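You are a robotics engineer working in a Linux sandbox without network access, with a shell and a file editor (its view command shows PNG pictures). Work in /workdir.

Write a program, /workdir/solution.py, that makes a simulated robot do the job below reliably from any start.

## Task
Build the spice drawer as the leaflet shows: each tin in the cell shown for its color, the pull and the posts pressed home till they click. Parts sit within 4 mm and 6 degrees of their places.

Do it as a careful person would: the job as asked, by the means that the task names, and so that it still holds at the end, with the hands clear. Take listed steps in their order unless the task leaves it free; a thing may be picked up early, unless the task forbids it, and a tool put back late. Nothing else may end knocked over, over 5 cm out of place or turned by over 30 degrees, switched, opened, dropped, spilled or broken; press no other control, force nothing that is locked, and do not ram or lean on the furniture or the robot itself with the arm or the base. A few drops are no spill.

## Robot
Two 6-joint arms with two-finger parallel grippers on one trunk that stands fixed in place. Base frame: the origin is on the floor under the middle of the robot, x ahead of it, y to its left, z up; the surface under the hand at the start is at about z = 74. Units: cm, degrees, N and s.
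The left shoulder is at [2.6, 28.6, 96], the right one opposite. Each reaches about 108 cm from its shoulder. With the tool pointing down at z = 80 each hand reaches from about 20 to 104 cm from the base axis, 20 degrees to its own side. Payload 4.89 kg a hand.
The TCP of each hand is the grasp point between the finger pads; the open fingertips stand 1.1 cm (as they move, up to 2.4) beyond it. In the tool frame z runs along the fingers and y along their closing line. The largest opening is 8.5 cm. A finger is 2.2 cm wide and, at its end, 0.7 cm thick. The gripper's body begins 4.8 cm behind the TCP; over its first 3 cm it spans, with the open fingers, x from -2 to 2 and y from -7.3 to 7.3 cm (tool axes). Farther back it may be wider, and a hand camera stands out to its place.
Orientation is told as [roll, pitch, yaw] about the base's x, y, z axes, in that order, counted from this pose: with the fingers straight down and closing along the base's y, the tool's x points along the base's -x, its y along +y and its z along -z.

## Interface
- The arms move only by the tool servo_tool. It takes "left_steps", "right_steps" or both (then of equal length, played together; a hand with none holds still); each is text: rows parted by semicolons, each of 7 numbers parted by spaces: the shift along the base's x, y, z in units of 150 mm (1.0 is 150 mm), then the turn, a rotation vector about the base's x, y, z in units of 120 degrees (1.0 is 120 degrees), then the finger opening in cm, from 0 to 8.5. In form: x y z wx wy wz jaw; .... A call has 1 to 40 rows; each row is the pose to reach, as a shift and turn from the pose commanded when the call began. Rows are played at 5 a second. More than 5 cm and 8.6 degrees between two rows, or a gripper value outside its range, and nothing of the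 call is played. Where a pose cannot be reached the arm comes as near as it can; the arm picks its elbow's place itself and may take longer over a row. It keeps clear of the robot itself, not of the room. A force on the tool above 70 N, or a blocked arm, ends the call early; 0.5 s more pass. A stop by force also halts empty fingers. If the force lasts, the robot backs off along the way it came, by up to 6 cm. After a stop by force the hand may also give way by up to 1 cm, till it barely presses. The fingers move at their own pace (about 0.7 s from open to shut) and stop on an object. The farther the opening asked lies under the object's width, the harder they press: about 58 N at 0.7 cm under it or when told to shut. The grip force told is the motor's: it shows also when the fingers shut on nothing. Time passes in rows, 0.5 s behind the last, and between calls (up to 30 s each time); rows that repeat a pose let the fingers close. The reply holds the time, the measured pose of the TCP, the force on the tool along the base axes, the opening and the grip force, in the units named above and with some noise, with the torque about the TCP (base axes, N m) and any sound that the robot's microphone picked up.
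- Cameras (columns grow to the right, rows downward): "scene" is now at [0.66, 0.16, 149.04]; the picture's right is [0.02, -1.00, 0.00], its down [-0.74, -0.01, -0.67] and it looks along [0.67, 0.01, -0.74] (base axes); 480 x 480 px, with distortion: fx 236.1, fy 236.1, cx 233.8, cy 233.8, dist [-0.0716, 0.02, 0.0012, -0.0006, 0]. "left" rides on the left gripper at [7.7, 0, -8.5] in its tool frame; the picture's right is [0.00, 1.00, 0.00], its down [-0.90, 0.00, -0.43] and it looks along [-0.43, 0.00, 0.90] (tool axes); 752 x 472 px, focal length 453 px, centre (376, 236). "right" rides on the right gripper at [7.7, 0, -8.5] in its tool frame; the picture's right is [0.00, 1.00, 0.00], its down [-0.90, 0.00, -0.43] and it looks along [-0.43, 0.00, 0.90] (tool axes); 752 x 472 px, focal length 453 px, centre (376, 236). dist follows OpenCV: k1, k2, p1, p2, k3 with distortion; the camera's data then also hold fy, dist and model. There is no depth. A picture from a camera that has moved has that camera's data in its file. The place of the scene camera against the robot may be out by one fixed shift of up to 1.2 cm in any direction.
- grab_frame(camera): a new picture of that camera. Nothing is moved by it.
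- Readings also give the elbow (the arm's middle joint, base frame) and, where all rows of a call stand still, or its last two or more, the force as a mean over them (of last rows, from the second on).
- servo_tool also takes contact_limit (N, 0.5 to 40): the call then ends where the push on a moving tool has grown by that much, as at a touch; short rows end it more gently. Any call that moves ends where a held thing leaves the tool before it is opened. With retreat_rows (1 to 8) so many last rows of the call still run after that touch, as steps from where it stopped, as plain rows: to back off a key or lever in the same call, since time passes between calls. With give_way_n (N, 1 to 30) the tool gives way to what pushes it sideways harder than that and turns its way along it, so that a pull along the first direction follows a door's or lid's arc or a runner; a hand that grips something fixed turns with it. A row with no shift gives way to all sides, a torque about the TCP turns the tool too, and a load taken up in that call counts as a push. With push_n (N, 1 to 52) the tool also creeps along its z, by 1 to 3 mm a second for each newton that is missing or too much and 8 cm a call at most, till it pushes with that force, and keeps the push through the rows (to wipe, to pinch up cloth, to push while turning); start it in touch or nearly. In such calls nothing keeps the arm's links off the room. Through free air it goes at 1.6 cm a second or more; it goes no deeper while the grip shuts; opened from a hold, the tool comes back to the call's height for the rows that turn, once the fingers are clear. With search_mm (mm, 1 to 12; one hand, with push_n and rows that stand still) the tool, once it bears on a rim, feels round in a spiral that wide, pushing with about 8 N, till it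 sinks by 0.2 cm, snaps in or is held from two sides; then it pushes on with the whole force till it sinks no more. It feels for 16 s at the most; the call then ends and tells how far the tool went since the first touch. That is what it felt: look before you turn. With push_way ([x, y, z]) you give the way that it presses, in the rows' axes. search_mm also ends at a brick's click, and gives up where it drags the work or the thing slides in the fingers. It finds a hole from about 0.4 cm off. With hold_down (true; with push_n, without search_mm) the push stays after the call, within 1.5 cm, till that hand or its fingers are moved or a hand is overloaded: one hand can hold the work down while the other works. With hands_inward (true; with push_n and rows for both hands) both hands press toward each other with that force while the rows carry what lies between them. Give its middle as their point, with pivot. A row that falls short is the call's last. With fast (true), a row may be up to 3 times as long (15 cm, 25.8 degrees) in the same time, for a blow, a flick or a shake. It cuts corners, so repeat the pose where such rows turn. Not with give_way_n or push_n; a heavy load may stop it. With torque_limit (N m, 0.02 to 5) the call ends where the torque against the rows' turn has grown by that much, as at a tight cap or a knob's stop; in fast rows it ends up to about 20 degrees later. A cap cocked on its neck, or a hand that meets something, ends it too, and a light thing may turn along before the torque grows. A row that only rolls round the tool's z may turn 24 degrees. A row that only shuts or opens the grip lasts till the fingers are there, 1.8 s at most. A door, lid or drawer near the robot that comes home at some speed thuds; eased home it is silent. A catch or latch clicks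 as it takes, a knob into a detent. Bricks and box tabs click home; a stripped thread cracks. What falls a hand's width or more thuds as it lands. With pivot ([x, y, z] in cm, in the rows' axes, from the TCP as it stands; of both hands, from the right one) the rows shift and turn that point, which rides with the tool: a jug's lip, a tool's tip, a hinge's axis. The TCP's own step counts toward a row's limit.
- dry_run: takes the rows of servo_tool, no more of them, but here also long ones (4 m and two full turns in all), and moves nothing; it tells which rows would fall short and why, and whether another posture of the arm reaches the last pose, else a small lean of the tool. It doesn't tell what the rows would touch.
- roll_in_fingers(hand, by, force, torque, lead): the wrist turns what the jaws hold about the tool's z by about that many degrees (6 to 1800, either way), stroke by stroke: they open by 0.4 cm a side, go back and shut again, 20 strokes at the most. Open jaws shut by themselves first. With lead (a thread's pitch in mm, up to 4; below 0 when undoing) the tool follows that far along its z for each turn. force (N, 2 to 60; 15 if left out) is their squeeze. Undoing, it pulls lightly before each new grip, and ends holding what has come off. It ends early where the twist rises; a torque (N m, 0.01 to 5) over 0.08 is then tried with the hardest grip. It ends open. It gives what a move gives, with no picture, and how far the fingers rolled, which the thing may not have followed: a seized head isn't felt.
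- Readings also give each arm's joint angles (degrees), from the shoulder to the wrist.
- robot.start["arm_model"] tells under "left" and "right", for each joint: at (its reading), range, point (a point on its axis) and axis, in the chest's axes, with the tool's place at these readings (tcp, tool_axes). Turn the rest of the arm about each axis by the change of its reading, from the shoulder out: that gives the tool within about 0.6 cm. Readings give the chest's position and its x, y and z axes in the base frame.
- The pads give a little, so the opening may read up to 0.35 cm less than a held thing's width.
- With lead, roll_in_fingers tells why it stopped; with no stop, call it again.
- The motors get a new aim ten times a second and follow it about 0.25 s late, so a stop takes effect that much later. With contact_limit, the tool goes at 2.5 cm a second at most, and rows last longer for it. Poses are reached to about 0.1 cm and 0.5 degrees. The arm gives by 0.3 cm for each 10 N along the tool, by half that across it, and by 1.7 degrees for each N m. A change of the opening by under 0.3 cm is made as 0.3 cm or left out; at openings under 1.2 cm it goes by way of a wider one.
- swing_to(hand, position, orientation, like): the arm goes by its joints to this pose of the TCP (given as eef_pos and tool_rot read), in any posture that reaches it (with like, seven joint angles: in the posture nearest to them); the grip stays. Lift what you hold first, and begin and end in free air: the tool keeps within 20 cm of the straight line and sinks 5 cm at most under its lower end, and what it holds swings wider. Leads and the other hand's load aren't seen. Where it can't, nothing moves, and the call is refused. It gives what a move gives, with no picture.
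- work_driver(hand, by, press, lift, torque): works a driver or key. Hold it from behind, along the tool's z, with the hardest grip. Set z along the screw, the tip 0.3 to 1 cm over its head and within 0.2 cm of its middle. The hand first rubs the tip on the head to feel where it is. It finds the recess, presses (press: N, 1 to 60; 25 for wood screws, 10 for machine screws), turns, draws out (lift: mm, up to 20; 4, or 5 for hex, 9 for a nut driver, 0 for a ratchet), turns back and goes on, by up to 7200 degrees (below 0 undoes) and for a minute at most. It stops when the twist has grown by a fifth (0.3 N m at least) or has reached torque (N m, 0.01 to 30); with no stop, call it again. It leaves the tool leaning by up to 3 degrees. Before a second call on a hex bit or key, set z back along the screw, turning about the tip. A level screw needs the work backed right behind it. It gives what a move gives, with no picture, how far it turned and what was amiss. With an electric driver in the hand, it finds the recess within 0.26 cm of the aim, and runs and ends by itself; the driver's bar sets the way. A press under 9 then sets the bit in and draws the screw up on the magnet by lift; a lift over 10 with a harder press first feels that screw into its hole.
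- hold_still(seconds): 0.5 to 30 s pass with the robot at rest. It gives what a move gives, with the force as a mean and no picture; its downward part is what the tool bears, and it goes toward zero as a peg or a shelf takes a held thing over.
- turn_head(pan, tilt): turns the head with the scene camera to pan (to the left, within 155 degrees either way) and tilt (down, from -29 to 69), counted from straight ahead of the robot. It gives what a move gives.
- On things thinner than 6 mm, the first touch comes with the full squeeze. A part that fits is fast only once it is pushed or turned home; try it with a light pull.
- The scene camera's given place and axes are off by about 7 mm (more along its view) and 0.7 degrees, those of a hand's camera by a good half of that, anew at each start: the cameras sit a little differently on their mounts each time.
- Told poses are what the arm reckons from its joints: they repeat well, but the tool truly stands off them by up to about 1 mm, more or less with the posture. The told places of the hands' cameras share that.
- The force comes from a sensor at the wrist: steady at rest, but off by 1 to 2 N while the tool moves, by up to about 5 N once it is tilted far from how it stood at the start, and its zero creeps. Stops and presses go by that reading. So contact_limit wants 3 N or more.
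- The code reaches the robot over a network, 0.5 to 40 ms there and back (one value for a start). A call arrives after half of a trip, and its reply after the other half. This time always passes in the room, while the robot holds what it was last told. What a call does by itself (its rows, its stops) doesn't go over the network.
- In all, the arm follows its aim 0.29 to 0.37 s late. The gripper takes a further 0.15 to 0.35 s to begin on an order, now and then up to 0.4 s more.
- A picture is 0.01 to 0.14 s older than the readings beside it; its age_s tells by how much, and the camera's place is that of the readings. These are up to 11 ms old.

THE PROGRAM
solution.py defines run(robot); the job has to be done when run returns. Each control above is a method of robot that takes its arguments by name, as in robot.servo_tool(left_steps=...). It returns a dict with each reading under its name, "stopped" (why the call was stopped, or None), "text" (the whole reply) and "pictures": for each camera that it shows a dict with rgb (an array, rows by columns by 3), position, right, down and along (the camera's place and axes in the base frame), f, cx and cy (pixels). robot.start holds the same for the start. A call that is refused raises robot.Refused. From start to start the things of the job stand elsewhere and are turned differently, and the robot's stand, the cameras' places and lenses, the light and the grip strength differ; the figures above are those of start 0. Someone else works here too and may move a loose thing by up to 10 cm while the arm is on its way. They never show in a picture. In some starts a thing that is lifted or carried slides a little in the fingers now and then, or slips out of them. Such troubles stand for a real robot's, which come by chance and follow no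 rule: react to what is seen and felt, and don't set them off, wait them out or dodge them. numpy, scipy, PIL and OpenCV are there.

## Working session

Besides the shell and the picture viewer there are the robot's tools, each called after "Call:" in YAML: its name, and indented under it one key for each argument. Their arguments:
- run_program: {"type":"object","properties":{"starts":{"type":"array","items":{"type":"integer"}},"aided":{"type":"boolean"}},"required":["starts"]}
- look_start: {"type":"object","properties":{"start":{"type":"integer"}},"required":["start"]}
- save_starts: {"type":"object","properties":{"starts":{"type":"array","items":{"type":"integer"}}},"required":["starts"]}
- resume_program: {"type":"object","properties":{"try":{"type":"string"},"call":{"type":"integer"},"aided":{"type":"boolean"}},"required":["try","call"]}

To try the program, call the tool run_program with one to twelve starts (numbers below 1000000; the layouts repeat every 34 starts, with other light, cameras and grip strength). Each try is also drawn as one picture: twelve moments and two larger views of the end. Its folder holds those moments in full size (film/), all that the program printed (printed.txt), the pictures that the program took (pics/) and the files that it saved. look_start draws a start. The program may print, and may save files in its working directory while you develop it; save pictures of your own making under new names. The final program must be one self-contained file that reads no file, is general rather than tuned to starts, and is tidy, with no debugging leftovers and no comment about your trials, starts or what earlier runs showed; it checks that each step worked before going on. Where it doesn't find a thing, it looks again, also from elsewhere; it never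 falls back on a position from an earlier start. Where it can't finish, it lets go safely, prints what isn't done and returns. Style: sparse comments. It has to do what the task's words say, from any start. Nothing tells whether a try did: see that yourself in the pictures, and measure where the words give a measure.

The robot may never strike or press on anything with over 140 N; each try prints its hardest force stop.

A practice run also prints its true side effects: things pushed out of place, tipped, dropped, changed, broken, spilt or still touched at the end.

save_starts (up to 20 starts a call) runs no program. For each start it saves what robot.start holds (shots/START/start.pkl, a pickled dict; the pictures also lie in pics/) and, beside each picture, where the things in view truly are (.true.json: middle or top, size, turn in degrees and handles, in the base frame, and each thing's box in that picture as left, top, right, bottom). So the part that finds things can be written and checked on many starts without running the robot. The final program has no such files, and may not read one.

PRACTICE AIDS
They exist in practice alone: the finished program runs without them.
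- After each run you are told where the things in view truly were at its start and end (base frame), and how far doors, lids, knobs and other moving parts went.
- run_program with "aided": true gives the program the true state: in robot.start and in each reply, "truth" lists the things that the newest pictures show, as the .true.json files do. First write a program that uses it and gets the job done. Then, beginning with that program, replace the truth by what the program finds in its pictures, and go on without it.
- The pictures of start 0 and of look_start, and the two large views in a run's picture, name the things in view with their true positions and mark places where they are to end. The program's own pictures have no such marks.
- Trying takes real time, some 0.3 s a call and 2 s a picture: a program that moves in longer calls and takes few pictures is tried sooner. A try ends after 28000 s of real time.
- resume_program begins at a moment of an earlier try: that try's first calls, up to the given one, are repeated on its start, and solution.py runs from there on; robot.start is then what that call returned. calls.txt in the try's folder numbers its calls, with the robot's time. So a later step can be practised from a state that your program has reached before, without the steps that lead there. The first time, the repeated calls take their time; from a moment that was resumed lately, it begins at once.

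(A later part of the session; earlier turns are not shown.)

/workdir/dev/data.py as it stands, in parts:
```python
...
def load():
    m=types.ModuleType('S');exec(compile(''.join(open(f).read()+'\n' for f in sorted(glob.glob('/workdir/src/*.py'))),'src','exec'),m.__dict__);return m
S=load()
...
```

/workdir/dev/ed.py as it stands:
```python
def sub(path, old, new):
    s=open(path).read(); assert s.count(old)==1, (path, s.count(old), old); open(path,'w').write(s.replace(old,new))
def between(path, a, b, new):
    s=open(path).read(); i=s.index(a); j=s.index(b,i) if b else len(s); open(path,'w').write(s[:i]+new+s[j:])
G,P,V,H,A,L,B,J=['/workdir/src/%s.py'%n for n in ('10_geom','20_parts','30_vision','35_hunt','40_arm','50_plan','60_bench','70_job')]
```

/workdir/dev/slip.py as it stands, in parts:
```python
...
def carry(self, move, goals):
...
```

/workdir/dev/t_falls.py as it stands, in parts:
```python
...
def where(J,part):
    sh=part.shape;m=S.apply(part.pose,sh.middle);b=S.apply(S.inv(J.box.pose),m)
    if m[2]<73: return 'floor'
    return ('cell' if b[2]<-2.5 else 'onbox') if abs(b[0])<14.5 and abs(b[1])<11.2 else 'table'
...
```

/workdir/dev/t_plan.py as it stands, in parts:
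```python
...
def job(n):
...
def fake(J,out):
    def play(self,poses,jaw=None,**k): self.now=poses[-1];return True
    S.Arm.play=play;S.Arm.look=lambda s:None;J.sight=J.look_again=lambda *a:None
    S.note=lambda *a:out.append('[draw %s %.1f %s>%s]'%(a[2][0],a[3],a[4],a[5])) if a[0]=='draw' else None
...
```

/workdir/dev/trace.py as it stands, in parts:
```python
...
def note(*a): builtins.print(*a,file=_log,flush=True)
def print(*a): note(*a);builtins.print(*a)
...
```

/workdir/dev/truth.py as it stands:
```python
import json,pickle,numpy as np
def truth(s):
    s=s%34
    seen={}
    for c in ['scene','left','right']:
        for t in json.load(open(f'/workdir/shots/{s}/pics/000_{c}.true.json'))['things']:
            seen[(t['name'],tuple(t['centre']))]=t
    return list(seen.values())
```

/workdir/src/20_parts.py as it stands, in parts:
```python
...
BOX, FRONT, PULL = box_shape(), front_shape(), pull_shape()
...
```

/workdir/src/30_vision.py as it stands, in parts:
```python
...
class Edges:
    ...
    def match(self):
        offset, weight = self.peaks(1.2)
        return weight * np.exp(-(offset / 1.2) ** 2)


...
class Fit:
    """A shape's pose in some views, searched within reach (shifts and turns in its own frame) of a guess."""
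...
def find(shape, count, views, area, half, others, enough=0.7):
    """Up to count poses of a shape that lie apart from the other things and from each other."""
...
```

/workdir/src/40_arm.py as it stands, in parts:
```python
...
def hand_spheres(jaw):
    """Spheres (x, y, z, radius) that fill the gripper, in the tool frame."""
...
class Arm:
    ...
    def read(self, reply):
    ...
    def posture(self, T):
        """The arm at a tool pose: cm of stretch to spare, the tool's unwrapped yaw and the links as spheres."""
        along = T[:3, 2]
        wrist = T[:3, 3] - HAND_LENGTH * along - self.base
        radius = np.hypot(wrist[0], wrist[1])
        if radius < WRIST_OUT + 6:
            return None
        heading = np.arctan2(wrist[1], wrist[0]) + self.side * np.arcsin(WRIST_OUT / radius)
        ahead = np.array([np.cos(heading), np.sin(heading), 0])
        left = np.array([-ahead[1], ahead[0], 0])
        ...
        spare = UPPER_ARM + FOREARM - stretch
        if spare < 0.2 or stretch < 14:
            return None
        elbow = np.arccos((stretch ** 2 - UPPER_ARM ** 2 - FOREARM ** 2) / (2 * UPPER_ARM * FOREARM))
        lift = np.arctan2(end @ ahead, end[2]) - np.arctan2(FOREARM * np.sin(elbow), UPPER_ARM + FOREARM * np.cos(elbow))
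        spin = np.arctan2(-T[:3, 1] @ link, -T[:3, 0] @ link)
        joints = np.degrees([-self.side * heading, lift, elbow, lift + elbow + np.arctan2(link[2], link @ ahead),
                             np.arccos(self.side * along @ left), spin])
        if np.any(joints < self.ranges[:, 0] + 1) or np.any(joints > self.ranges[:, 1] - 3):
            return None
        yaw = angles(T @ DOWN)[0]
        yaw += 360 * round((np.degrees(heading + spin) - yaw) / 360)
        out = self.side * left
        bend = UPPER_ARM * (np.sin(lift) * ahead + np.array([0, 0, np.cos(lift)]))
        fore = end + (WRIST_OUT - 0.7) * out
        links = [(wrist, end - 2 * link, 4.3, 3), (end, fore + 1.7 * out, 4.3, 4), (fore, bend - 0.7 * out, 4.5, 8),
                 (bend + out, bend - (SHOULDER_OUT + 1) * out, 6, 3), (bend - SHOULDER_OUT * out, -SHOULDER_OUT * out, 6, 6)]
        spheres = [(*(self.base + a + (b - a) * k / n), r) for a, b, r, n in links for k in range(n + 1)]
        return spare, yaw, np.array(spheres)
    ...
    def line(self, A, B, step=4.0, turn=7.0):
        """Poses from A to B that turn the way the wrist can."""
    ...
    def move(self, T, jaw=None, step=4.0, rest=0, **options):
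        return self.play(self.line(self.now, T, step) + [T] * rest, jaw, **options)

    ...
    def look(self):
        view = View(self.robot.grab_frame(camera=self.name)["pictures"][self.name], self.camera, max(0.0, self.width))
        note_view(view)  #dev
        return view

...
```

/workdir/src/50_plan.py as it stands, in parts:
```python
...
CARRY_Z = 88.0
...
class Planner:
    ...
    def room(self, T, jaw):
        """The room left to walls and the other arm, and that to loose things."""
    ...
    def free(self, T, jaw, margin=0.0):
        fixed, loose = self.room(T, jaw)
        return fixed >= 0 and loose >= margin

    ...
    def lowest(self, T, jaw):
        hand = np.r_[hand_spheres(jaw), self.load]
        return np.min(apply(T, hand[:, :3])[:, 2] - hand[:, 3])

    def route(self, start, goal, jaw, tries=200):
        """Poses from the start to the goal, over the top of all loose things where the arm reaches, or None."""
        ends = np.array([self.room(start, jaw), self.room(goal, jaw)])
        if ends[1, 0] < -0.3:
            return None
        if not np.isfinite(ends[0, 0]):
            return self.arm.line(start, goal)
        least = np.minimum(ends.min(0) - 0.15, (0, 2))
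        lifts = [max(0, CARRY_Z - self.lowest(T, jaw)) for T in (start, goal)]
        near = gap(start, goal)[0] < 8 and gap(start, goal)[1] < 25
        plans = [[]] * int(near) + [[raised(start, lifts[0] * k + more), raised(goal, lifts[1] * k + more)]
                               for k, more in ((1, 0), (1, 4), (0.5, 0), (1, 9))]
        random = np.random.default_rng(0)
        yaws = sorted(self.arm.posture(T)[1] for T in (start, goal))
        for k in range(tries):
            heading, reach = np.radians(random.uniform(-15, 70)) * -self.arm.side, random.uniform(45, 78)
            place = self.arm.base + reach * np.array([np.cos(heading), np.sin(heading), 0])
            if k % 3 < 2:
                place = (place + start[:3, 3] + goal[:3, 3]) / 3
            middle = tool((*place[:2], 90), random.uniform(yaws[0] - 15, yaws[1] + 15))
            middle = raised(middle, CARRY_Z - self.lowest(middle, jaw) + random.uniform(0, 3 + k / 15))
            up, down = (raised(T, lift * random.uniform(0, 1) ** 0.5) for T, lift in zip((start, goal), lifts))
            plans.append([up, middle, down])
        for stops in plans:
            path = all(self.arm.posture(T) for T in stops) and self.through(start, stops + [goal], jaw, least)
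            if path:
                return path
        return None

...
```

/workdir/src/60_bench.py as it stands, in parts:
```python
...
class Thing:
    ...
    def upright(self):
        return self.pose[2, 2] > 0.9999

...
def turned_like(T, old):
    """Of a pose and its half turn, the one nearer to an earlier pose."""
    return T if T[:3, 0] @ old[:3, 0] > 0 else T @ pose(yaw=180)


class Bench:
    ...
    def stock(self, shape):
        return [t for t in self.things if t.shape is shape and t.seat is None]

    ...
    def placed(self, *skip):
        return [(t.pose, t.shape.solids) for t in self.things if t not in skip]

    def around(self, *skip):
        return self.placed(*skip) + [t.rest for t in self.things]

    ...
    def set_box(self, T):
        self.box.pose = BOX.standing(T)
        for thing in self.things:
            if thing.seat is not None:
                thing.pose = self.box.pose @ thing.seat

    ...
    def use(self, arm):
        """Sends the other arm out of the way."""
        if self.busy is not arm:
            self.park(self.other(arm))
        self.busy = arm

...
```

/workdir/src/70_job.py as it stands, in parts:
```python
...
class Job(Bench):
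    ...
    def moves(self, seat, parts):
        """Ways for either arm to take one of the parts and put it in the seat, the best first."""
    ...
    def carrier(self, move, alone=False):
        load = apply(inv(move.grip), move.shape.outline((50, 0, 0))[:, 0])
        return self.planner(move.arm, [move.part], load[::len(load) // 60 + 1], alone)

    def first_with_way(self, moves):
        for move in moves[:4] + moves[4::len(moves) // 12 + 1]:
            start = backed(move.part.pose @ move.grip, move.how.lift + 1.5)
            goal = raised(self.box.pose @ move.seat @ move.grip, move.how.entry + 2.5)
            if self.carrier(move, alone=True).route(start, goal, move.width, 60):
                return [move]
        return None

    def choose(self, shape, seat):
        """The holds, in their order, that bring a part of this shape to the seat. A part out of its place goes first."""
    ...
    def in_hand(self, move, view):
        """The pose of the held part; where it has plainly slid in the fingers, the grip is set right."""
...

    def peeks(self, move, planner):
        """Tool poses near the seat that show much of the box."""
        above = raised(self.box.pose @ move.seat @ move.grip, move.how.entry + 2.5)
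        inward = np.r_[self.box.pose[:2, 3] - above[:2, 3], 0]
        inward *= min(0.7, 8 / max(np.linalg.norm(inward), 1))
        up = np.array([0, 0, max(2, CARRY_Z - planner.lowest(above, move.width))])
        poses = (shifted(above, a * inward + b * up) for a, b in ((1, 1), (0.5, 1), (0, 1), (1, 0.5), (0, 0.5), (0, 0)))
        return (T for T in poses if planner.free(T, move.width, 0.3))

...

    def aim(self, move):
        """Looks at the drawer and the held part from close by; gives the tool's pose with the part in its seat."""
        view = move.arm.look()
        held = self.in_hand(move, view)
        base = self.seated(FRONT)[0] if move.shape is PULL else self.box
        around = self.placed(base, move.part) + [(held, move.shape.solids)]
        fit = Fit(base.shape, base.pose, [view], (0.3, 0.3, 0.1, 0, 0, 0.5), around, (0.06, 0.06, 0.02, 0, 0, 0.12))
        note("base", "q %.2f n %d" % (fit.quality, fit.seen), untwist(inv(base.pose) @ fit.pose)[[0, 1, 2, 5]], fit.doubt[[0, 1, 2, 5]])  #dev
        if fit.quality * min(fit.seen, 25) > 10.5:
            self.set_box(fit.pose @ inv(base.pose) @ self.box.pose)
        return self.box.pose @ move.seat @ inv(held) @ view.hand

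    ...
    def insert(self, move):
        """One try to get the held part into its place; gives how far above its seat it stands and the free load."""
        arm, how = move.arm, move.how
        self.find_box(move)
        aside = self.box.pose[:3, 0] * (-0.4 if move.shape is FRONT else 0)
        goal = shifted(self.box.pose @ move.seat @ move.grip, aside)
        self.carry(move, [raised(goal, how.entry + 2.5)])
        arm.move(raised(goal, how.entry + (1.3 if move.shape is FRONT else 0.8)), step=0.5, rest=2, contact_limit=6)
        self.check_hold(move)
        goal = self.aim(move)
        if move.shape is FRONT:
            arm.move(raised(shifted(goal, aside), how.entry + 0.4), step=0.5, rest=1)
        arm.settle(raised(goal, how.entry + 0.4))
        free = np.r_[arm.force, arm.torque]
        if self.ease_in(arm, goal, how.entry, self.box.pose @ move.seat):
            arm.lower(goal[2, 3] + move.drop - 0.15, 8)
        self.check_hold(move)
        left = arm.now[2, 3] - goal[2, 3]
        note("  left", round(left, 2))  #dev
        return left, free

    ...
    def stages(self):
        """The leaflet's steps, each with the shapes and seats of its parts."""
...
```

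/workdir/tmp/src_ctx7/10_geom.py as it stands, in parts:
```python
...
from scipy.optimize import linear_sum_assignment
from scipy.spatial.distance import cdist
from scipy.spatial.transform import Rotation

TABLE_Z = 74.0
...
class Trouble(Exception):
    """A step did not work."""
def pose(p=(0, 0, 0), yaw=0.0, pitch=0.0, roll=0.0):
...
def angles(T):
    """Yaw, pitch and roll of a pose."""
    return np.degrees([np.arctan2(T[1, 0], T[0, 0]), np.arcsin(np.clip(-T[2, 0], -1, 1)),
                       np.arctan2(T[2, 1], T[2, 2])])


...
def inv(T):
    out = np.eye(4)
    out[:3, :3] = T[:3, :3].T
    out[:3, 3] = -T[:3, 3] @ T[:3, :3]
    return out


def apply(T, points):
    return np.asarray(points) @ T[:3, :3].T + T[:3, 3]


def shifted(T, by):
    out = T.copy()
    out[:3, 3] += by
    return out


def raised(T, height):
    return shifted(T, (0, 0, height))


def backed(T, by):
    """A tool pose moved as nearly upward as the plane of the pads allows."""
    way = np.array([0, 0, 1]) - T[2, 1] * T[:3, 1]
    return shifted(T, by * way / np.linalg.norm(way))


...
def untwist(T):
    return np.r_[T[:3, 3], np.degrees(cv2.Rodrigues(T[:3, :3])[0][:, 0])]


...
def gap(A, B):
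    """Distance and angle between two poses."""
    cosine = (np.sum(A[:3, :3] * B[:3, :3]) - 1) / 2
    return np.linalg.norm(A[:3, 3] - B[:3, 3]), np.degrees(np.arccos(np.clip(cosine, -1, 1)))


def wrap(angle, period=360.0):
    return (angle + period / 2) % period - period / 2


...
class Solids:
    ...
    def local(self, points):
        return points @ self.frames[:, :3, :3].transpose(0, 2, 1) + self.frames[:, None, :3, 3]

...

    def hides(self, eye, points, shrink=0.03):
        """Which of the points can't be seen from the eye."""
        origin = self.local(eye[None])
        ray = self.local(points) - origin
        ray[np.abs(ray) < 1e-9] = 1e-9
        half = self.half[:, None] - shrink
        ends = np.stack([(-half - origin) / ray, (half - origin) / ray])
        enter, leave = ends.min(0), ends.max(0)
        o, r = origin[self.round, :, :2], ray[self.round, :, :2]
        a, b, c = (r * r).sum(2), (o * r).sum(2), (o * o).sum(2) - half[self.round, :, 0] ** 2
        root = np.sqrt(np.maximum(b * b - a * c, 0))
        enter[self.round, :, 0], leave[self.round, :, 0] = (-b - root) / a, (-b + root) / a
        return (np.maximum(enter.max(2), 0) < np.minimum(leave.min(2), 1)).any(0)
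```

```bash
cd /workdir && python3 - <<'EOF'
import glob,re,collections,numpy as np
D=collections.defaultdict(list);B=collections.defaultdict(list)
for f in sorted(glob.glob('/workdir/runs/02[156]_start*/log.txt')):
    stage=''
    for l in open(f):
        if l.startswith('====='): stage=l[6:].strip().split()[-1] if 'tin' in l else l[6:].strip()
        m=re.match(r'(base|box) q ([\d.]+) n (\d+) \[(.*?)\] \[(.*?)\]',l)
        if m: (D if m[1]=='base' else B)[stage].append([float(m[2]),int(m[3])]+[abs(float(v)) for v in m[4].split()]+[float(v) for v in m[5].split()])
np.set_printoptions(precision=2,suppress=True,linewidth=200)
for name,X in (('aim',D),('peek',B)):
  for k,v in X.items():
    v=np.array(v);print(name,k,len(v),'q',np.percentile(v[:,0],[2,10,50]),'n',np.percentile(v[:,1],[2,10,50]),'shift90',np.percentile(v[:,2:6],90,axis=0),'doubt90',np.percentile(v[:,6:],90,axis=0))
EOF
cat dev/t_plan.py | head -60; cat dev/data.py | head -50
```

```text
aim long divider 65 q [0.75 0.78 0.84] n [74.4 87.8 96. ] shift90 [0.03 0.05 0.08 0.08] doubt90 [0.01 0.   0.01 0.03]
aim short divider 95 q [0.73 0.74 0.81] n [40.88 82.   90.  ] shift90 [0.04 0.05 0.04 0.07] doubt90 [0.01 0.01 0.01 0.03]
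aim front 27 q [0.74 0.75 0.82] n [11.52 23.6  39.  ] shift90 [0.08 0.05 0.01 0.06] doubt90 [0.01 0.02 0.02 0.08]
aim pull 26 q [0.54 0.76 0.84] n [10.  11.5 16.5] shift90 [0.08 0.14 0.01 0.15] doubt90 [0.01 0.01 0.02 0.11]
aim tin 99 q [0.67 0.73 0.83] n [43.92 50.   83.  ] shift90 [0.05 0.04 0.04 0.07] doubt90 [0.01 0.01 0.01 0.05]
aim post 96 q [0.43 0.69 0.82] n [10.9 16.5 45.5] shift90 [0.04 0.06 0.02 0.08] doubt90 [0.02 0.02 0.02 0.1 ]
aim rail 46 q [0. 0. 0.] n [0. 0. 0.] shift90 [0.01 0.02 0.   0.04] doubt90 [0.06 0.06 0.02 0.12]
peek long divider 67 q [0.74 0.83 0.89] n [124. 132. 143.] shift90 [0.1  0.11 0.05 0.12] doubt90 [0.01 0.01 0.01 0.03]
peek short divider 95 q [0.73 0.76 0.84] n [108.  111.4 167. ] shift90 [0.05 0.14 0.05 0.15] doubt90 [0.   0.01 0.01 0.03]
peek front 34 q [0.74 0.77 0.81] n [151.6 159.6 168. ] shift90 [0.06 0.07 0.05 0.07] doubt90 [0.01 0.01 0.01 0.03]
peek pull 27 q [0.42 0.52 0.71] n [44.08 47.2  71.  ] shift90 [0.05 0.08 0.04 0.17] doubt90 [0.01 0.02 0.02 0.05]
peek tin 99 q [0.75 0.79 0.86] n [102.92 111.   146.  ] shift90 [0.08 0.07 0.04 0.12] doubt90 [0.01 0.01 0.01 0.03]
peek post 96 q [0.64 0.71 0.85] n [ 45.  54. 100.] shift90 [0.07 0.1  0.05 0.12] doubt90 [0.01 0.01 0.03 0.07]
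peek rail 46 q [0.74 0.8  0.84] n [74.  79.5 90. ] shift90 [0.1  0.08 0.05 0.14] doubt90 [0.01 0.   0.01 0.04]
from data import *
import time
S.note=lambda *a:None
class R: pass
def job(n):
    r=R();r.start=pickle.load(open(f'/workdir/shots/{n}/start.pkl','rb'));J=S.Job(r)
    J.table_doubt=0;J.plan={'red': (-9.9, 0.0), 'green': (-3.3, 6.6), 'blue': (9.9, 0.0), 'yellow': (3.3, -6.6)}
    fs=[f for f in sorted(glob.glob('/workdir/runs/*/bench.pkl')) if num(os.path.dirname(f))%34==n]
    if fs:
        J.table,J.leaflet,th=pickle.load(open(fs[-1],'rb'));names={s.name:s for s in [*S.STOCK,S.BOX,S.POST_RACK]}
        J.things=[S.Thing(names[k],T) for k,T in th]
    else:
        yaw=round(S.angles(J.table)[0]/15)*15;J.table=S.pose(J.table[:3,3],yaw)@S.pose((1.7,1.5,0))
        J.things=[S.Thing(s,T) for s,T in true_things(n)]
        far=max(S.apply(S.inv(J.table),S.apply(t.pose,[(13,0,0),(-13,0,0)]))[:,0].max() for t in J.things if t.shape is S.LONG)
        J.leaflet=J.table@S.pose((max(10,far+3),0,.5))
    J.box=[t for t in J.things if t.shape is S.BOX][0];return J
def fake(J,out):
    def play(self,poses,jaw=None,**k): self.now=poses[-1];return True
    S.Arm.play=play;S.Arm.look=lambda s:None;J.sight=J.look_again=lambda *a:None
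    S.note=lambda *a:out.append('[draw %s %.1f %s>%s]'%(a[2][0],a[3],a[4],a[5])) if a[0]=='draw' else None
if __name__=='__main__':
  for n in map(int,sys.argv[1:]):
    J=job(n);out=[];t=time.time();fake(J,out)
    for sh,seat in sum(J.stages(),[]):
        if not J.stock(sh): out.append(sh.name[:2]+':?');continue
        try: m=J.choose(sh,seat)[0]
        except S.Trouble: out.append(sh.name[:2]+':NONE');p=J.stock(sh)[0];p.seat=seat
        else:
            m.part.seat=m.seat;J.use(m.arm);a=S.angles(m.grip@S.DOWN)
            if m.cost>3.5: out.append('%s%s%d'%(sh.name[0],m.arm.name[0].upper(),round(a[1]))+('/%d'%round(np.linalg.norm(m.grip[:2,3])) if sh is S.LONG else '')+('d%g'%m.drop if m.drop else '')+'(%.0f)'%m.cost)
        J.set_box(J.box.pose)
    print(n,' '.join(out),'%.0fs'%(time.time()-t),flush=True)
import json,glob,pickle,cv2,numpy as np,sys,os
sys.path.insert(0,'/workdir/dev')
from truth import truth
def pic(f):
    j=json.load(open(f[:-4]+'.json'));j['rgb']=cv2.imread(f)[...,::-1].copy();j['file']=f;return j
def files(d):
    fs=[f for f in sorted(glob.glob(d+'/pics/*.png')) if not os.path.basename(f).startswith('000')]
    L=json.load(open(d+'/log.json'));return list(zip(L['log'],fs)),np.array(L['table'])
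sys.path.insert(0,'/workdir')
import types
def load():
    m=types.ModuleType('S');exec(compile(''.join(open(f).read()+'\n' for f in sorted(glob.glob('/workdir/src/*.py'))),'src','exec'),m.__dict__);return m
S=load()
np.set_printoptions(precision=3,suppress=True,linewidth=200)
def num(d): return int(d.rstrip('/').split('start')[-1])
def views(d):
    st=pickle.load(open(f'/workdir/shots/{num(d)}/start.pkl','rb'));cams={h:S.Camera(st,h) for h in ('left','right')}
    fs,table=files(d);out=[]
    for t,f in fs:
        v=S.View(pic(f),cams['left' if 'left' in f else 'right'],8.5);v.tag=t;v.file=f;v.tone=S.table_tone(v,table);out.append(v)
    return out,cams,table
def true_things(n):
    out=[];names={'salt':'blue','curry':'yellow','basil':'green','paprika':'red'};posts=[]
    for t in truth(n):
        c=np.array(t['centre']);w=t['yaw'];k=t['name']
        mk=lambda sh,dw=0:S.pose((*c[:2],74+sh.top),w+dw)
        if 'box' in k: out.append((S.BOX,mk(S.BOX)@S.pose((.5,0,0))))
        elif 'long' in k: out.append((S.LONG,mk(S.LONG)))
        elif 'short' in k: out.append((S.SHORT,mk(S.SHORT)))
        elif 'front' in k: out.append((S.FRONT,mk(S.FRONT,-90)))
        elif 'pull' in k: out.append((S.PULL,mk(S.PULL,-90)))
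        elif 'tin' in k: sh=S.TINS[names[k.split()[0]]];out.append((sh,mk(sh)))
        elif 'gallery' in k: out.append((S.RAIL,mk(S.RAIL)))
        elif 'post' in k: posts.append(mk(S.POST))
    P=max(posts,key=lambda T:T[1,3])
    out+=[(S.POST,P@S.pose((4.2*i,0,0))) for i in range(4)]+[(S.POST_RACK,P@S.pose((6.3,0,-4.8)))]
    return out
def overlay(v,items,around=(),sc=2,g=0.6):
    im=cv2.resize(pic(v.file)['rgb'][...,::-1],None,fx=sc,fy=sc,interpolation=cv2.INTER_CUBIC);im=(255*(im/255.)**g).astype(np.uint8)
    for sh,T in items:
        e=S.Edges(v,sh,T,[(U,s.solids) for s,U in items if U is not T]+list(around))
        for p,m in zip(e.pixels,e.match()):
            cv2.circle(im,tuple(np.round(((p+.5)*sc-.5)*16).astype(int)),16,(0,255,0) if m>.4 else (0,0,255),-1,cv2.LINE_AA,4)
    return np.ascontiguousarray(im[::-1,::-1])
def calviews(d):
    V,cams,table=views(d)
    for h,e in pickle.load(open(f'/workdir/tmp/cal{num(d)}.pkl','rb')).items(): cams[h].error=e
    return V,cams,table
import copy
class Lazy(S.View):
```

```bash
cd /workdir && cat > tmp/e2.py <<'EOF'
import sys; sys.path.insert(0,'dev')
from ed import *
sub(G, "from scipy.spatial.distance import cdist\n", "from scipy.sparse.csgraph import dijkstra\nfrom scipy.spatial.distance import cdist\n")
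sub(G, "    def hides(self, eye, points, shrink=0.03):", '''    def from_above(self, points):
        """How far the points lie beside each upright solid, and the height of its top."""
        q, half = np.abs(self.local(points))[..., :2], self.half[:, None, :2]
        beside = np.where(self.round[:, None], np.linalg.norm(q, axis=2) - half[..., 0], (q - half).max(2))
        return beside, self.half[:, 2:] - self.frames[:, 2, 3:]

    def hides(self, eye, points, shrink=0.03):''')
sub(L, "    def route(self, start, goal, jaw, tries=200):", '''    def low_way(self, start, goal, jaw):
        """Stops that keep the load low and over bare table where that can be, so that it would not fall far."""
        hand = np.r_[hand_spheres(jaw), self.load]
        offsets, padding = hand[:, :3] @ start[:3, :3].T, hand[:, 3] + 2.3 + 0.6 * (hand[:, 3] > 1.5)
        out = np.hypot(offsets[:, 0], offsets[:, 1])
        reaches, unders = out + padding, padding + 0.07 * out - offsets[:, 2]
        order = np.argsort(-reaches)
        reaches, unders = reaches[order], np.r_[-np.inf, np.maximum.accumulate(unders[order])]
        ends = np.array([start[:3, 3], goal[:3, 3]])
        floor = max(ends[:, 2].min(), start[2, 3] - self.lowest(start, jaw) + TABLE_Z + 3)

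        def heights(points):
            beside, tops = self.things.from_above(points)
            beside += np.maximum(0, 4 - cdist(points[:, :2], ends[1:, :2]).T)
            return (tops + unders[np.searchsorted(-reaches, -beside)]).max(0, initial=floor)

        cells = np.r_[ends, ends.mean(0) + np.mgrid[-22:23:2.0, -50:51:2.0, :1].reshape(3, -1).T]
        climb, to_edge = heights(cells) - floor, -self.walls.from_above(cells)[0][0]
        risk = 1 + climb + 3 * (climb > 0) + 2 * np.maximum(0, 9 - to_edge)
        lengths = cdist(cells[:, :2], cells[:, :2]) + 0.01
        onward = dijkstra(lengths * (risk + risk[:, None]) * (lengths < 4.6), indices=1, return_predecessors=True)[1]
        way = [0]
        while onward[way[-1]] >= 0:
            way.append(onward[way[-1]])
        points = resampled(cells[way], 0.5)
        points[:, 2] = np.r_[start[2, 3], heights(points[1:-1]), goal[2, 3]]
        points[:, 2] = (points[:, 2] - 3 * cdist(points[:, :2], points[:, :2]).clip(0.5) + 1.5).max(1)
        points = resampled(np.r_[ends[:1], points, ends[1:]], 2.2)[1:-1]
        turns = self.arm.line(start, goal, turn=2)
        return [shifted(T, p - T[:3, 3]) for k, p in enumerate(points) for T in [turns[k * len(turns) // len(points)]]]

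    def route(self, start, goal, jaw, tries=200):''')
sub(L, """        plans = [[]] * int(near) + [[raised(start, lifts[0] * k + more), raised(goal, lifts[1] * k + more)]
                               for k, more in ((1, 0), (1, 4), (0.5, 0), (1, 9))]
""", """        plans = [[]] * int(near) + ([self.low_way(start, goal, jaw)] if len(self.load) else [])
        plans += [[raised(start, lifts[0] * k + more), raised(goal, lifts[1] * k + more)]
                  for k, more in ((1, 0), (1, 4), (0.5, 0), (1, 9))]
""")
sub(G, "def wrap(angle, period=360.0):", '''def resampled(points, step):
    """Evenly spaced points along a line through the given ones."""
    along = np.r_[0, np.cumsum(np.linalg.norm(np.diff(points, axis=0), axis=1))]
    places = np.linspace(0, along[-1], int(along[-1] / step) + 3)
    return np.transpose([np.interp(places, along, values) for values in points.T])


def wrap(angle, period=360.0):''')
EOF
python3 tmp/e2.py && cat > dev/t_low.py <<'EOF'
from t_plan import *
def draw(J,paths,fn):
    im=np.full((900,1400,3),255,np.uint8);P=lambda p:(int(700-p[1]*10),int(1300-p[0]*10))
    cv2.polylines(im,[np.array([P(p) for p in S.apply(J.table,[(-35,-60,0),(35,-60,0),(35,60,0),(-35,60,0)])])],True,(0,0,0))
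    for T,so in J.start_things:
        for s in so:
            pts=[s[:3]+s[3:6]*(u,v,1) for u,v in ([(np.cos(a),np.sin(a)) for a in np.linspace(0,6.28,16)] if s[6] else [(-1,-1),(1,-1),(1,1),(-1,1)])]
            cv2.polylines(im,[np.array([P(p) for p in S.apply(T,pts)])],True,(120,120,120))
    for name,pts in paths:
        for p in pts:
            k=np.clip((p[2]-77)/11,0,1);cv2.circle(im,P(p),4,(int(255*(1-k)),int(200*(1-abs(2*k-1))),int(255*k)),-1)
    cv2.imwrite(fn,im[200:850,100:1300])
for n in map(int,sys.argv[1:]):
    J=job(n);out=[];t=time.time();fake(J,[]);paths=[];J.start_things=J.around()
    for sh,seat in sum(J.stages(),[]):
        try: m=J.choose(sh,seat)[0]
        except S.Trouble: out.append(sh.name[:2]+':NONE');p=J.stock(sh)[0];p.seat=seat
        else:
            J.use(m.arm);pl=J.carrier(m)
            a=S.backed(m.part.pose@m.grip,m.how.lift+1.5);b=S.raised(J.box.pose@m.seat@m.grip,m.how.entry+2.5)
            low=pl.low_way(a,b,m.width);path=pl.route(a,b,m.width)
            ok=path is not None and len(path)>=len(low) and any(S.gap(low[len(low)//2],T)[0]<1e-6 for T in path)
            zs=[pl.lowest(T,m.width) for T in path or low]
            out.append('%s%s%.0f/%.0f'%(sh.name[:2] if 'tin' not in sh.name else 'T','' if ok else '!' if path else '!!!',np.mean(zs),max(zs)))
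            if not sh.period or sh is S.PULL: paths.append((sh.name,[np.r_[T[:2,3],z] for T,z in zip(path or low,zs)]))
            m.part.seat=m.seat;m.arm.now=b
        J.set_box(J.box.pose)
    draw(J,paths,'/workdir/tmp/low%d.png'%n)
    print(n,' '.join(out),'%.0fs'%(time.time()-t),flush=True)
EOF
cd dev && python3 t_low.py 12 26 9 23
```

```text
12 lo83/83 lo83/83 sh88/90 sh88/90 sh87/90 fr83/83 pu82/89 T81/84 T81/83 T!87/88 T83/85 po81/85 po79/83 po!87/88 po!86/88 ra86/89 ra85/88 13s
26 lo!83/85 lo!87/92 sh88/90 sh88/90 sh88/90 fr82/83 pu82/89 T80/83 T82/85 T81/83 T81/85 po!87/88 po!87/88 po!87/88 po80/83 ra86/89 ra86/88 19s
9 lo84/85 lo83/83 sh88/90 sh88/90 sh88/90 fr!81/82 pu81/89 T81/84 T81/85 T82/83 T81/85 po81/85 po!87/88 po!87/88 po!86/88 ra86/89 ra85/88 13s
23 lo!86/91 lo!86/91 sh88/90 sh88/90 sh88/90 fr82/83 pu82/89 T80/83 T81/83 T81/83 T82/85 po!87/88 po!87/88 po!87/88 po!86/88 ra86/89 ra85/88 21s
```

```bash
cd /workdir/dev && python3 - <<'EOF'
s=open('t_low.py').read()
s=s.replace("            zs=[","""            if not ok and os.environ.get('V'):
                ends=np.array([pl.room(a,m.width),pl.room(b,m.width)]);least=np.minimum(ends.min(0)-.15,(0,2))
                bad=[(k,len(low),np.round(T[:3,3],1),np.round(pl.room(T,m.width),2)) for k,T in enumerate(low) if np.any(np.less(pl.room(T,m.width),least))]
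                print('  ',sh.name,m.arm.name,'least',least,len(bad),bad[:2])
            zs=[""")
open('t_low.py','w').write(s)
EOF
V=1 python3 t_low.py 12 26 9 | cut -c1-230
```

```text
   green tin right least [0. 2.] 9 [(3, 45, array([ 73. , -48.7,  84.8]), array([-0.05,  4.21])), (4, 45, array([ 75.2, -48.7,  84.8]), array([-0.15,  4.2 ]))]
   post right least [0.   1.35] 9 [(11, 28, array([96.5, -8.8, 82.9]), array([-0.24,  5.69])), (12, 28, array([97.5, -6.9, 82.9]), array([-inf, -inf]))]
   post right least [0.   1.35] 2 [(8, 10, array([82.2, -6.5, 85. ]), array([5.89, 0.67])), (9, 10, array([81.3, -6.7, 86.5]), array([7.18, 1.2 ]))]
12 lo83/83 lo83/83 sh88/90 sh88/90 sh87/90 fr83/83 pu82/89 T81/84 T81/83 T!87/88 T83/85 po81/85 po79/83 po!87/88 po!86/88 ra86/89 ra85/88 12s
   long divider left least [0.    1.697] 3 [(3, 18, array([90.8,  5.5, 91.1]), array([-0.27,  6.15])), (4, 18, array([90.8,  5.5, 93.1]), array([-inf, -inf]))]
   long divider left least [0.    1.697] 2 [(1, 15, array([94.5,  3.6, 86.8]), array([-0.16,  5.43])), (2, 15, array([94.4,  3.5, 88.6]), array([-0.31,  6.16]))]
   post right least [0.   1.35] 45 [(11, 61, array([ 92.8, -13.4,  83. ]), array([-0.52,  3.56])), (12, 61, array([ 94.5, -13.4,  83.8]), array([-inf, -inf]))]
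   post right least [0.   1.35] 1 [(20, 21, array([66.4, -8.2, 86.5]), array([7.4, 1.2]))]
   post right least [0.   1.35] 5 [(11, 29, array([103. , -14. ,  83.2]), array([-0.43,  4.06])), (12, 29, array([102.3, -12.2,  82.8]), array([-0.35,  3.66]))]
26 lo!83/85 lo!87/92 sh88/90 sh88/90 sh88/90 fr82/83 pu82/89 T80/83 T82/85 T81/83 T81/85 po!87/88 po!87/88 po!87/88 po80/83 ra86/89 ra86/88 18s
   front left least [0.    1.452] 5 [(0, 7, array([72.5, 26. , 90.8]), array([-inf, -inf])), (1, 7, array([72.5, 26. , 92.5]), array([-inf, -inf]))]
   post right least [0.   1.35] 1 [(21, 22, array([60.1, -6.7, 86.5]), array([7.41, 1.21]))]
   post right least [0.   1.35] 7 [(10, 31, array([ 99.2, -16.1,  83.8]), array([-0.57,  3.77])), (11, 31, array([100. , -14.5,  83.3]), array([-inf, -inf]))]
   post right least [0.   1.35] 2 [(8, 10, array([81.7, -6.7, 85. ]), array([5.89, 0.63])), (9, 10, array([80.8, -6.9, 86.5]), array([7.42, 1.22]))]
9 lo84/85 lo83/83 sh88/90 sh88/90 sh88/90 fr!81/82 pu81/89 T81/84 T81/85 T82/83 T81/85 po81/85 po!87/88 po!87/88 po!86/88 ra86/89 ra85/88 12s
```

View /workdir/tmp/low12.png

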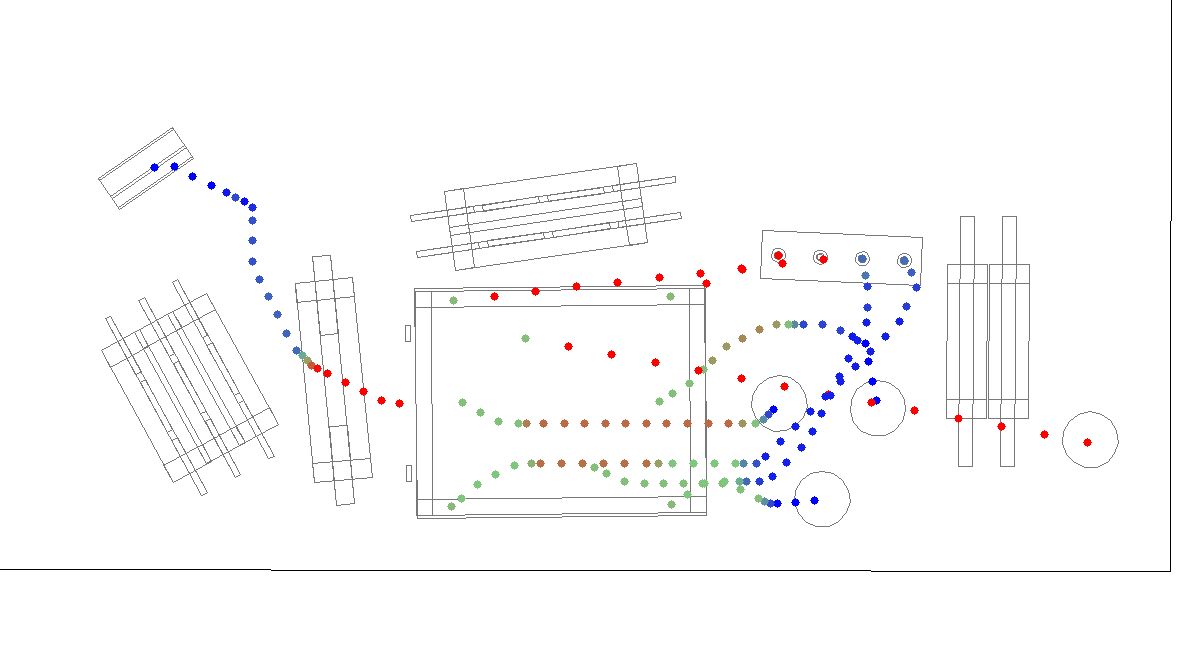

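```bash
cd /workdir && python3 -c "
import pickle;s=pickle.load(open('shots/9/start.pkl','rb'));print(s['arm_model']['left']['range'],s['arm_model']['right']['range'])" && cat > tmp/e3.py <<'EOF'
import sys; sys.path.insert(0,'dev')
from ed import *
between(L, "    def low_way(self, start, goal, jaw):", "    def route(self", '''    def headroom(self, T, jaw, points):
        """How high the tool must be over each point to clear the things under it, however it is turned about the upright."""
        hand = np.r_[hand_spheres(jaw), self.load]
        offsets, padding = hand[:, :3] @ T[:3, :3].T, hand[:, 3] + 2.3 + 0.6 * (hand[:, 3] > 1.5)
        out = np.hypot(offsets[:, 0], offsets[:, 1])
        widest = np.argsort(-out - padding)
        hangs = np.r_[-np.inf, np.maximum.accumulate((padding + 0.07 * out - offsets[:, 2])[widest])]
        beside, tops = self.things.from_above(points)
        return (tops + hangs[np.searchsorted(-(out + padding)[widest], -beside)]).max(0)

    def low_ways(self, start, goal, jaw):
        """Lists of stops that keep the load low, and over bare table where that can be, so that it would not fall far."""
        ends = np.array([start[:3, 3], goal[:3, 3]])
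        floor = max(ends[:, 2].min(), start[2, 3] - self.lowest(start, jaw) + TABLE_Z + 3)
        cells = np.r_[ends, ends.mean(0) + np.mgrid[-22:23:2.0, -50:51:2.0, :1].reshape(3, -1).T]
        climb, to_edge = np.maximum(0, self.headroom(start, jaw, cells) - floor), -self.walls.from_above(cells)[0][0]
        far = np.linalg.norm((cells - self.arm.base)[:, :2], axis=1)
        risk = 1 + climb + 3 * (climb > 0) + 2 * np.maximum(0, 9 - to_edge) + 5 * np.maximum(0, far - max(*far[:2], 84))
        lengths = cdist(cells[:, :2], cells[:, :2]) + 0.01
        onward = dijkstra(lengths * (risk + risk[:, None]) * (lengths < 4.6), indices=1, return_predecessors=True)[1]
        way, turns = [0], self.arm.line(start, goal, turn=2)
        while onward[way[-1]] >= 0:
            way.append(onward[way[-1]])
        for points in resampled(cells[way], 0.5), resampled(ends, 0.5):
            slopes = 3 * cdist(points[:, :2], points[:, :2])
            heights = np.minimum(np.maximum(self.headroom(start, jaw, points), floor), goal[2, 3] + slopes[-1])
            heights[[0, -1]] = max(heights[0], start[2, 3]), goal[2, 3]
            points[:, 2] = (heights - slopes).max(1)
            points = resampled(np.r_[ends[:1], points], 2.2)[1:-1]
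            yield [shifted(T, p - T[:3, 3]) for k, p in enumerate(points) for T in [turns[k * len(turns) // len(points)]]]

''')
sub(L, "plans = [[]] * int(near) + ([self.low_way(start, goal, jaw)] if len(self.load) else [])", "plans = [[]] * int(near) + list(self.low_ways(start, goal, jaw) if len(self.load) else [])")
sub(A, """        if np.any(joints < self.ranges[:, 0] + 1) or np.any(joints > self.ranges[:, 1] - 3):
            return None
""", """        spare = min(spare, 0.5 * np.minimum(joints - self.ranges[:, 0] - 1, self.ranges[:, 1] - 3 - joints).min())
        if spare < 0:
            return None
""")
sub(A, "cm of stretch to spare, the tool's", "the play left to its limits (cm), the tool's")
EOF
python3 tmp/e3.py; cd dev; python3 - <<'EOF'
s=open('t_low.py').read()
s=s.replace("low=pl.low_way(a,b,m.width);path=pl.route(a,b,m.width)","lows=list(pl.low_ways(a,b,m.width));low=lows[0];path=pl.route(a,b,m.width)")
s=s.replace("            if not ok and","            ok2=path is not None and any(S.gap(lows[1][len(lows[1])//2],T)[0]<1e-6 for T in path)\n            if not ok and")
s=s.replace("'' if ok else '!' if path","'' if ok else '-' if ok2 else '!' if path")
open('t_low.py','w').write(s)
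EOF
V=1 python3 t_low.py 12 26 9 23 | cut -c1-230
```

```text
[[-170.0, 170.0], [-95.0, 112.0], [0.0, 0.0], [2.0, 164.0], [-66.0, 273.0], [-170.0, 170.0], [-175.0, 175.0]] [[-170.0, 170.0], [-95.0, 112.0], [0.0, 0.0], [2.0, 164.0], [-66.0, 273.0], [-170.0, 170.0], [-175.0, 175.0]]
12 lo83/83 lo83/83 sh88/90 sh88/90 sh87/90 fr82/83 pu81/89 T81/84 T81/83 T80/83 T83/85 po81/85 po79/83 po80/85 po81/83 ra86/89 ra85/88 14s
   long divider left least [0.    1.697] 3 [(3, 17, array([90.8,  5.5, 91.1]), array([-0.26,  6.11])), (4, 17, array([90.8,  5.5, 93.1]), array([-inf, -inf]))]
   long divider left least [0.    1.697] 6 [(1, 20, array([94.5,  3.6, 86.9]), array([-0.17,  5.58])), (2, 20, array([94.5,  3.6, 88.9]), array([-0.42,  6.31]))]
26 lo!83/85 lo!87/92 sh88/90 sh88/90 sh88/90 fr82/83 pu82/89 T80/83 T82/84 T81/83 T82/85 po81/85 po79/83 po80/84 po80/83 ra86/89 ra86/88 19s
   front left least [0.    1.452] 0 []
9 lo84/85 lo83/83 sh88/90 sh88/90 sh87/90 fr!81/82 pu81/89 T80/84 T81/85 T82/83 T81/85 po81/85 po79/83 po80/85 po81/83 ra86/89 ra85/88 12s
   long divider left least [0.   1.69] 1 [(2, 12, array([91.5,  4.7, 88.6]), array([-0.22,  3.97]))]
   long divider left least [0.   1.69] 2 [(1, 10, array([95.2,  5.5, 87. ]), array([-0.2 ,  5.51])), (2, 10, array([94.8,  5.5, 88.5]), array([-0.37,  6.52]))]
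23 lo!86/91 lo!86/91 sh88/90 sh88/90 sh88/90 fr82/83 pu81/89 T80/83 T81/83 T81/83 T82/85 po81/85 po79/83 po80/84 po80/83 ra85/88 ra85/88 22s
```

```bash
cd /workdir/dev && cat > ../tmp/q.py <<'EOF'
import sys;sys.path.insert(0,'/workdir/dev')
from t_plan import *
J=job(9);fake(J,[])
for sh,seat in sum(J.stages(),[]):
    if sh is S.FRONT:
        ms=J.moves(seat,J.stock(sh))
        for m in ms[:6]:
            a=S.backed(m.part.pose@m.grip,m.how.lift+1.5);b=S.raised(J.box.pose@m.seat@m.grip,m.how.entry+2.5)
            print(round(m.cost,2),m.arm.name,S.angles(a@S.DOWN),[np.round(m.arm.posture(T)[:2],1) for T in (a,b)])
        m=ms[0];pl=J.carrier(m);a=S.backed(m.part.pose@m.grip,m.how.lift+1.5);b=S.raised(J.box.pose@m.seat@m.grip,m.how.entry+2.5)
        for T in [a]+next(pl.low_ways(a,b,m.width))+[b]: print(T[:3,3],S.angles(T@S.DOWN),np.round(pl.room(T,m.width),2))
        break
    m=J.choose(sh,seat)[0];m.part.seat=m.seat;J.use(m.arm);J.set_box(J.box.pose)
EOF
python3 ../tmp/q.py
```

```text
0.07 left [ 4.91 -0.    0.  ] [array([22.1,  4.9]), array([21.3, -1.7])]
1.27 left [ 4.91 10.    0.  ] [array([17.5,  4.9]), array([16.6, -1.7])]
1.67 left [  4.91 -10.     0.  ] [array([26.7,  4.9]), array([25.9, -1.7])]
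2.47 left [ 4.91 20.    0.  ] [array([12.9,  4.9]), array([12.1, -1.7])]
3.07 left [ 4.91 -0.    0.  ] [array([26.7,  4.9]), array([25.8, -1.7])]
3.07 left [ 4.91 -0.    0.  ] [array([17.5,  4.9]), array([16.7, -1.7])]
[72.466 26.01  89.092] [ 4.91 -0.    0.  ] [4.1  4.45]
[72.466 26.01  90.951] [ 3.269 -0.     0.   ] [5.96 4.82]
[72.466 26.01  92.81 ] [ 3.269 -0.     0.   ] [7.82 5.4 ]
[72.367 25.727 94.369] [ 1.627 -0.     0.   ] [9.01 6.25]
[71.749 23.974 94.369] [-0.014 -0.     0.   ] [9.01 5.18]
[71.132 22.22  94.369] [-0.014 -0.     0.   ] [9.01 3.94]
[70.515 20.466 94.369] [-1.656 -0.     0.   ] [9.01 3.3 ]
[70.235 19.671 92.792] [-1.656 -0.     0.   ] [7.8 1.6]
```

```bash
cd /workdir && cat > tmp/e4.py <<'EOF'
import sys; sys.path.insert(0,'dev')
from ed import *
between(J, "    def peeks(self, move, planner):", "    def aim(self, move):", '''    def over_seat(self, move):
        return raised(self.box.pose @ move.seat @ move.grip, move.how.entry + 2.5)

    def peeks(self, move):
        """Tool poses near the seat that show much of the box."""
        above, planner = self.over_seat(move), self.carrier(move)
        inward = np.r_[self.box.pose[:2, 3] - above[:2, 3], 0]
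        inward *= min(0.7, 8 / max(np.linalg.norm(inward), 1))
        up = np.array([0, 0, max(2, CARRY_Z - planner.lowest(above, move.width))])
        poses = (shifted(above, a * inward + b * up) for a, b in ((1, 1), (0.5, 1), (0, 1), (1, 0.5), (0, 0.5), (0, 0)))
        return (T for T in poses if planner.free(T, move.width, 0.3))

    def fit_box(self, move, view):
        around = self.placed(self.box, move.part) + [(self.in_hand(move, view), move.shape.solids)]
        fit = Fit(BOX, self.box.pose, [view], (1, 1, 0.15, 0, 0, 2), around, (1, 1, 0.04, 0, 0, 2))
        note("box", "q %.2f n %d" % (fit.quality, fit.seen), untwist(inv(self.box.pose) @ fit.pose)[[0, 1, 2, 5]], fit.doubt[[0, 1, 2, 5]])  #dev
        return fit

    def find_box(self, move):
        """Checks the box's pose from over the seat or, where that isn't plain, from farther in and up."""
        self.carry(move, [self.over_seat(move)])
        fit = self.fit_box(move, move.arm.look())
        if fit.seen > 45 and fit.quality > 0.55:
            return self.set_box(fit.pose)
        self.carry(move, self.peeks(move))
        view = move.arm.look()
        fit = self.fit_box(move, view)
        if fit.seen <= 25:
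            return None
        if fit.quality > (0.25 if np.less(gap(fit.pose, self.box.pose), (0.3, 0.7)).all() else 0.42):
            return self.set_box(fit.pose)
        for T in find(BOX, 1, [view], self.box.pose, (13, 13), []):
            self.set_box(turned_like(T, self.box.pose))
            fit = self.fit_box(move, view)
            if fit.seen > 25 and fit.quality > 0.42:
                return self.set_box(fit.pose)
        raise Trouble("the box is not where it was")

''')
sub(J, """            goal = raised(self.box.pose @ move.seat @ move.grip, move.how.entry + 2.5)
            if self.carrier(move, alone=True).route(start, goal, move.width, 60):""", """            if self.carrier(move, alone=True).route(start, self.over_seat(move), move.width, 60):""")
sub(J, """        goal = shifted(self.box.pose @ move.seat @ move.grip, aside)
        self.carry(move, [raised(goal, how.entry + 2.5)])
        arm.move(raised(goal, how.entry + (1.3 if move.shape is FRONT else 0.8)), step=0.5, rest=2, contact_limit=6)
""", """        above = shifted(self.over_seat(move), aside)
        self.carry(move, [above])
        arm.move(raised(above, -1.2 if move.shape is FRONT else -1.7), step=0.5, rest=2, contact_limit=6)
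""")
EOF
python3 tmp/e4.py; cat dev/slip.py | sed -n 36,80p
```

```text
Job.choose = choose
class Giveup(Exception): pass
def build(self):
    self.drop_now, self.seen = False, set()
    self.look_round()
    self.rng = np.random.default_rng(int(abs(self.box.pose[0, 3]) * 1000))
    for stage in self.stages():
        self.nones = 0
        try:
            self.fit_all(stage)
        except (Trouble, Giveup) as t:
            note("FAILED", stage[0][0].name, t)
            if stage[0][0] in (LONG, FRONT): raise Trouble(str(t))
Job.build = build
```

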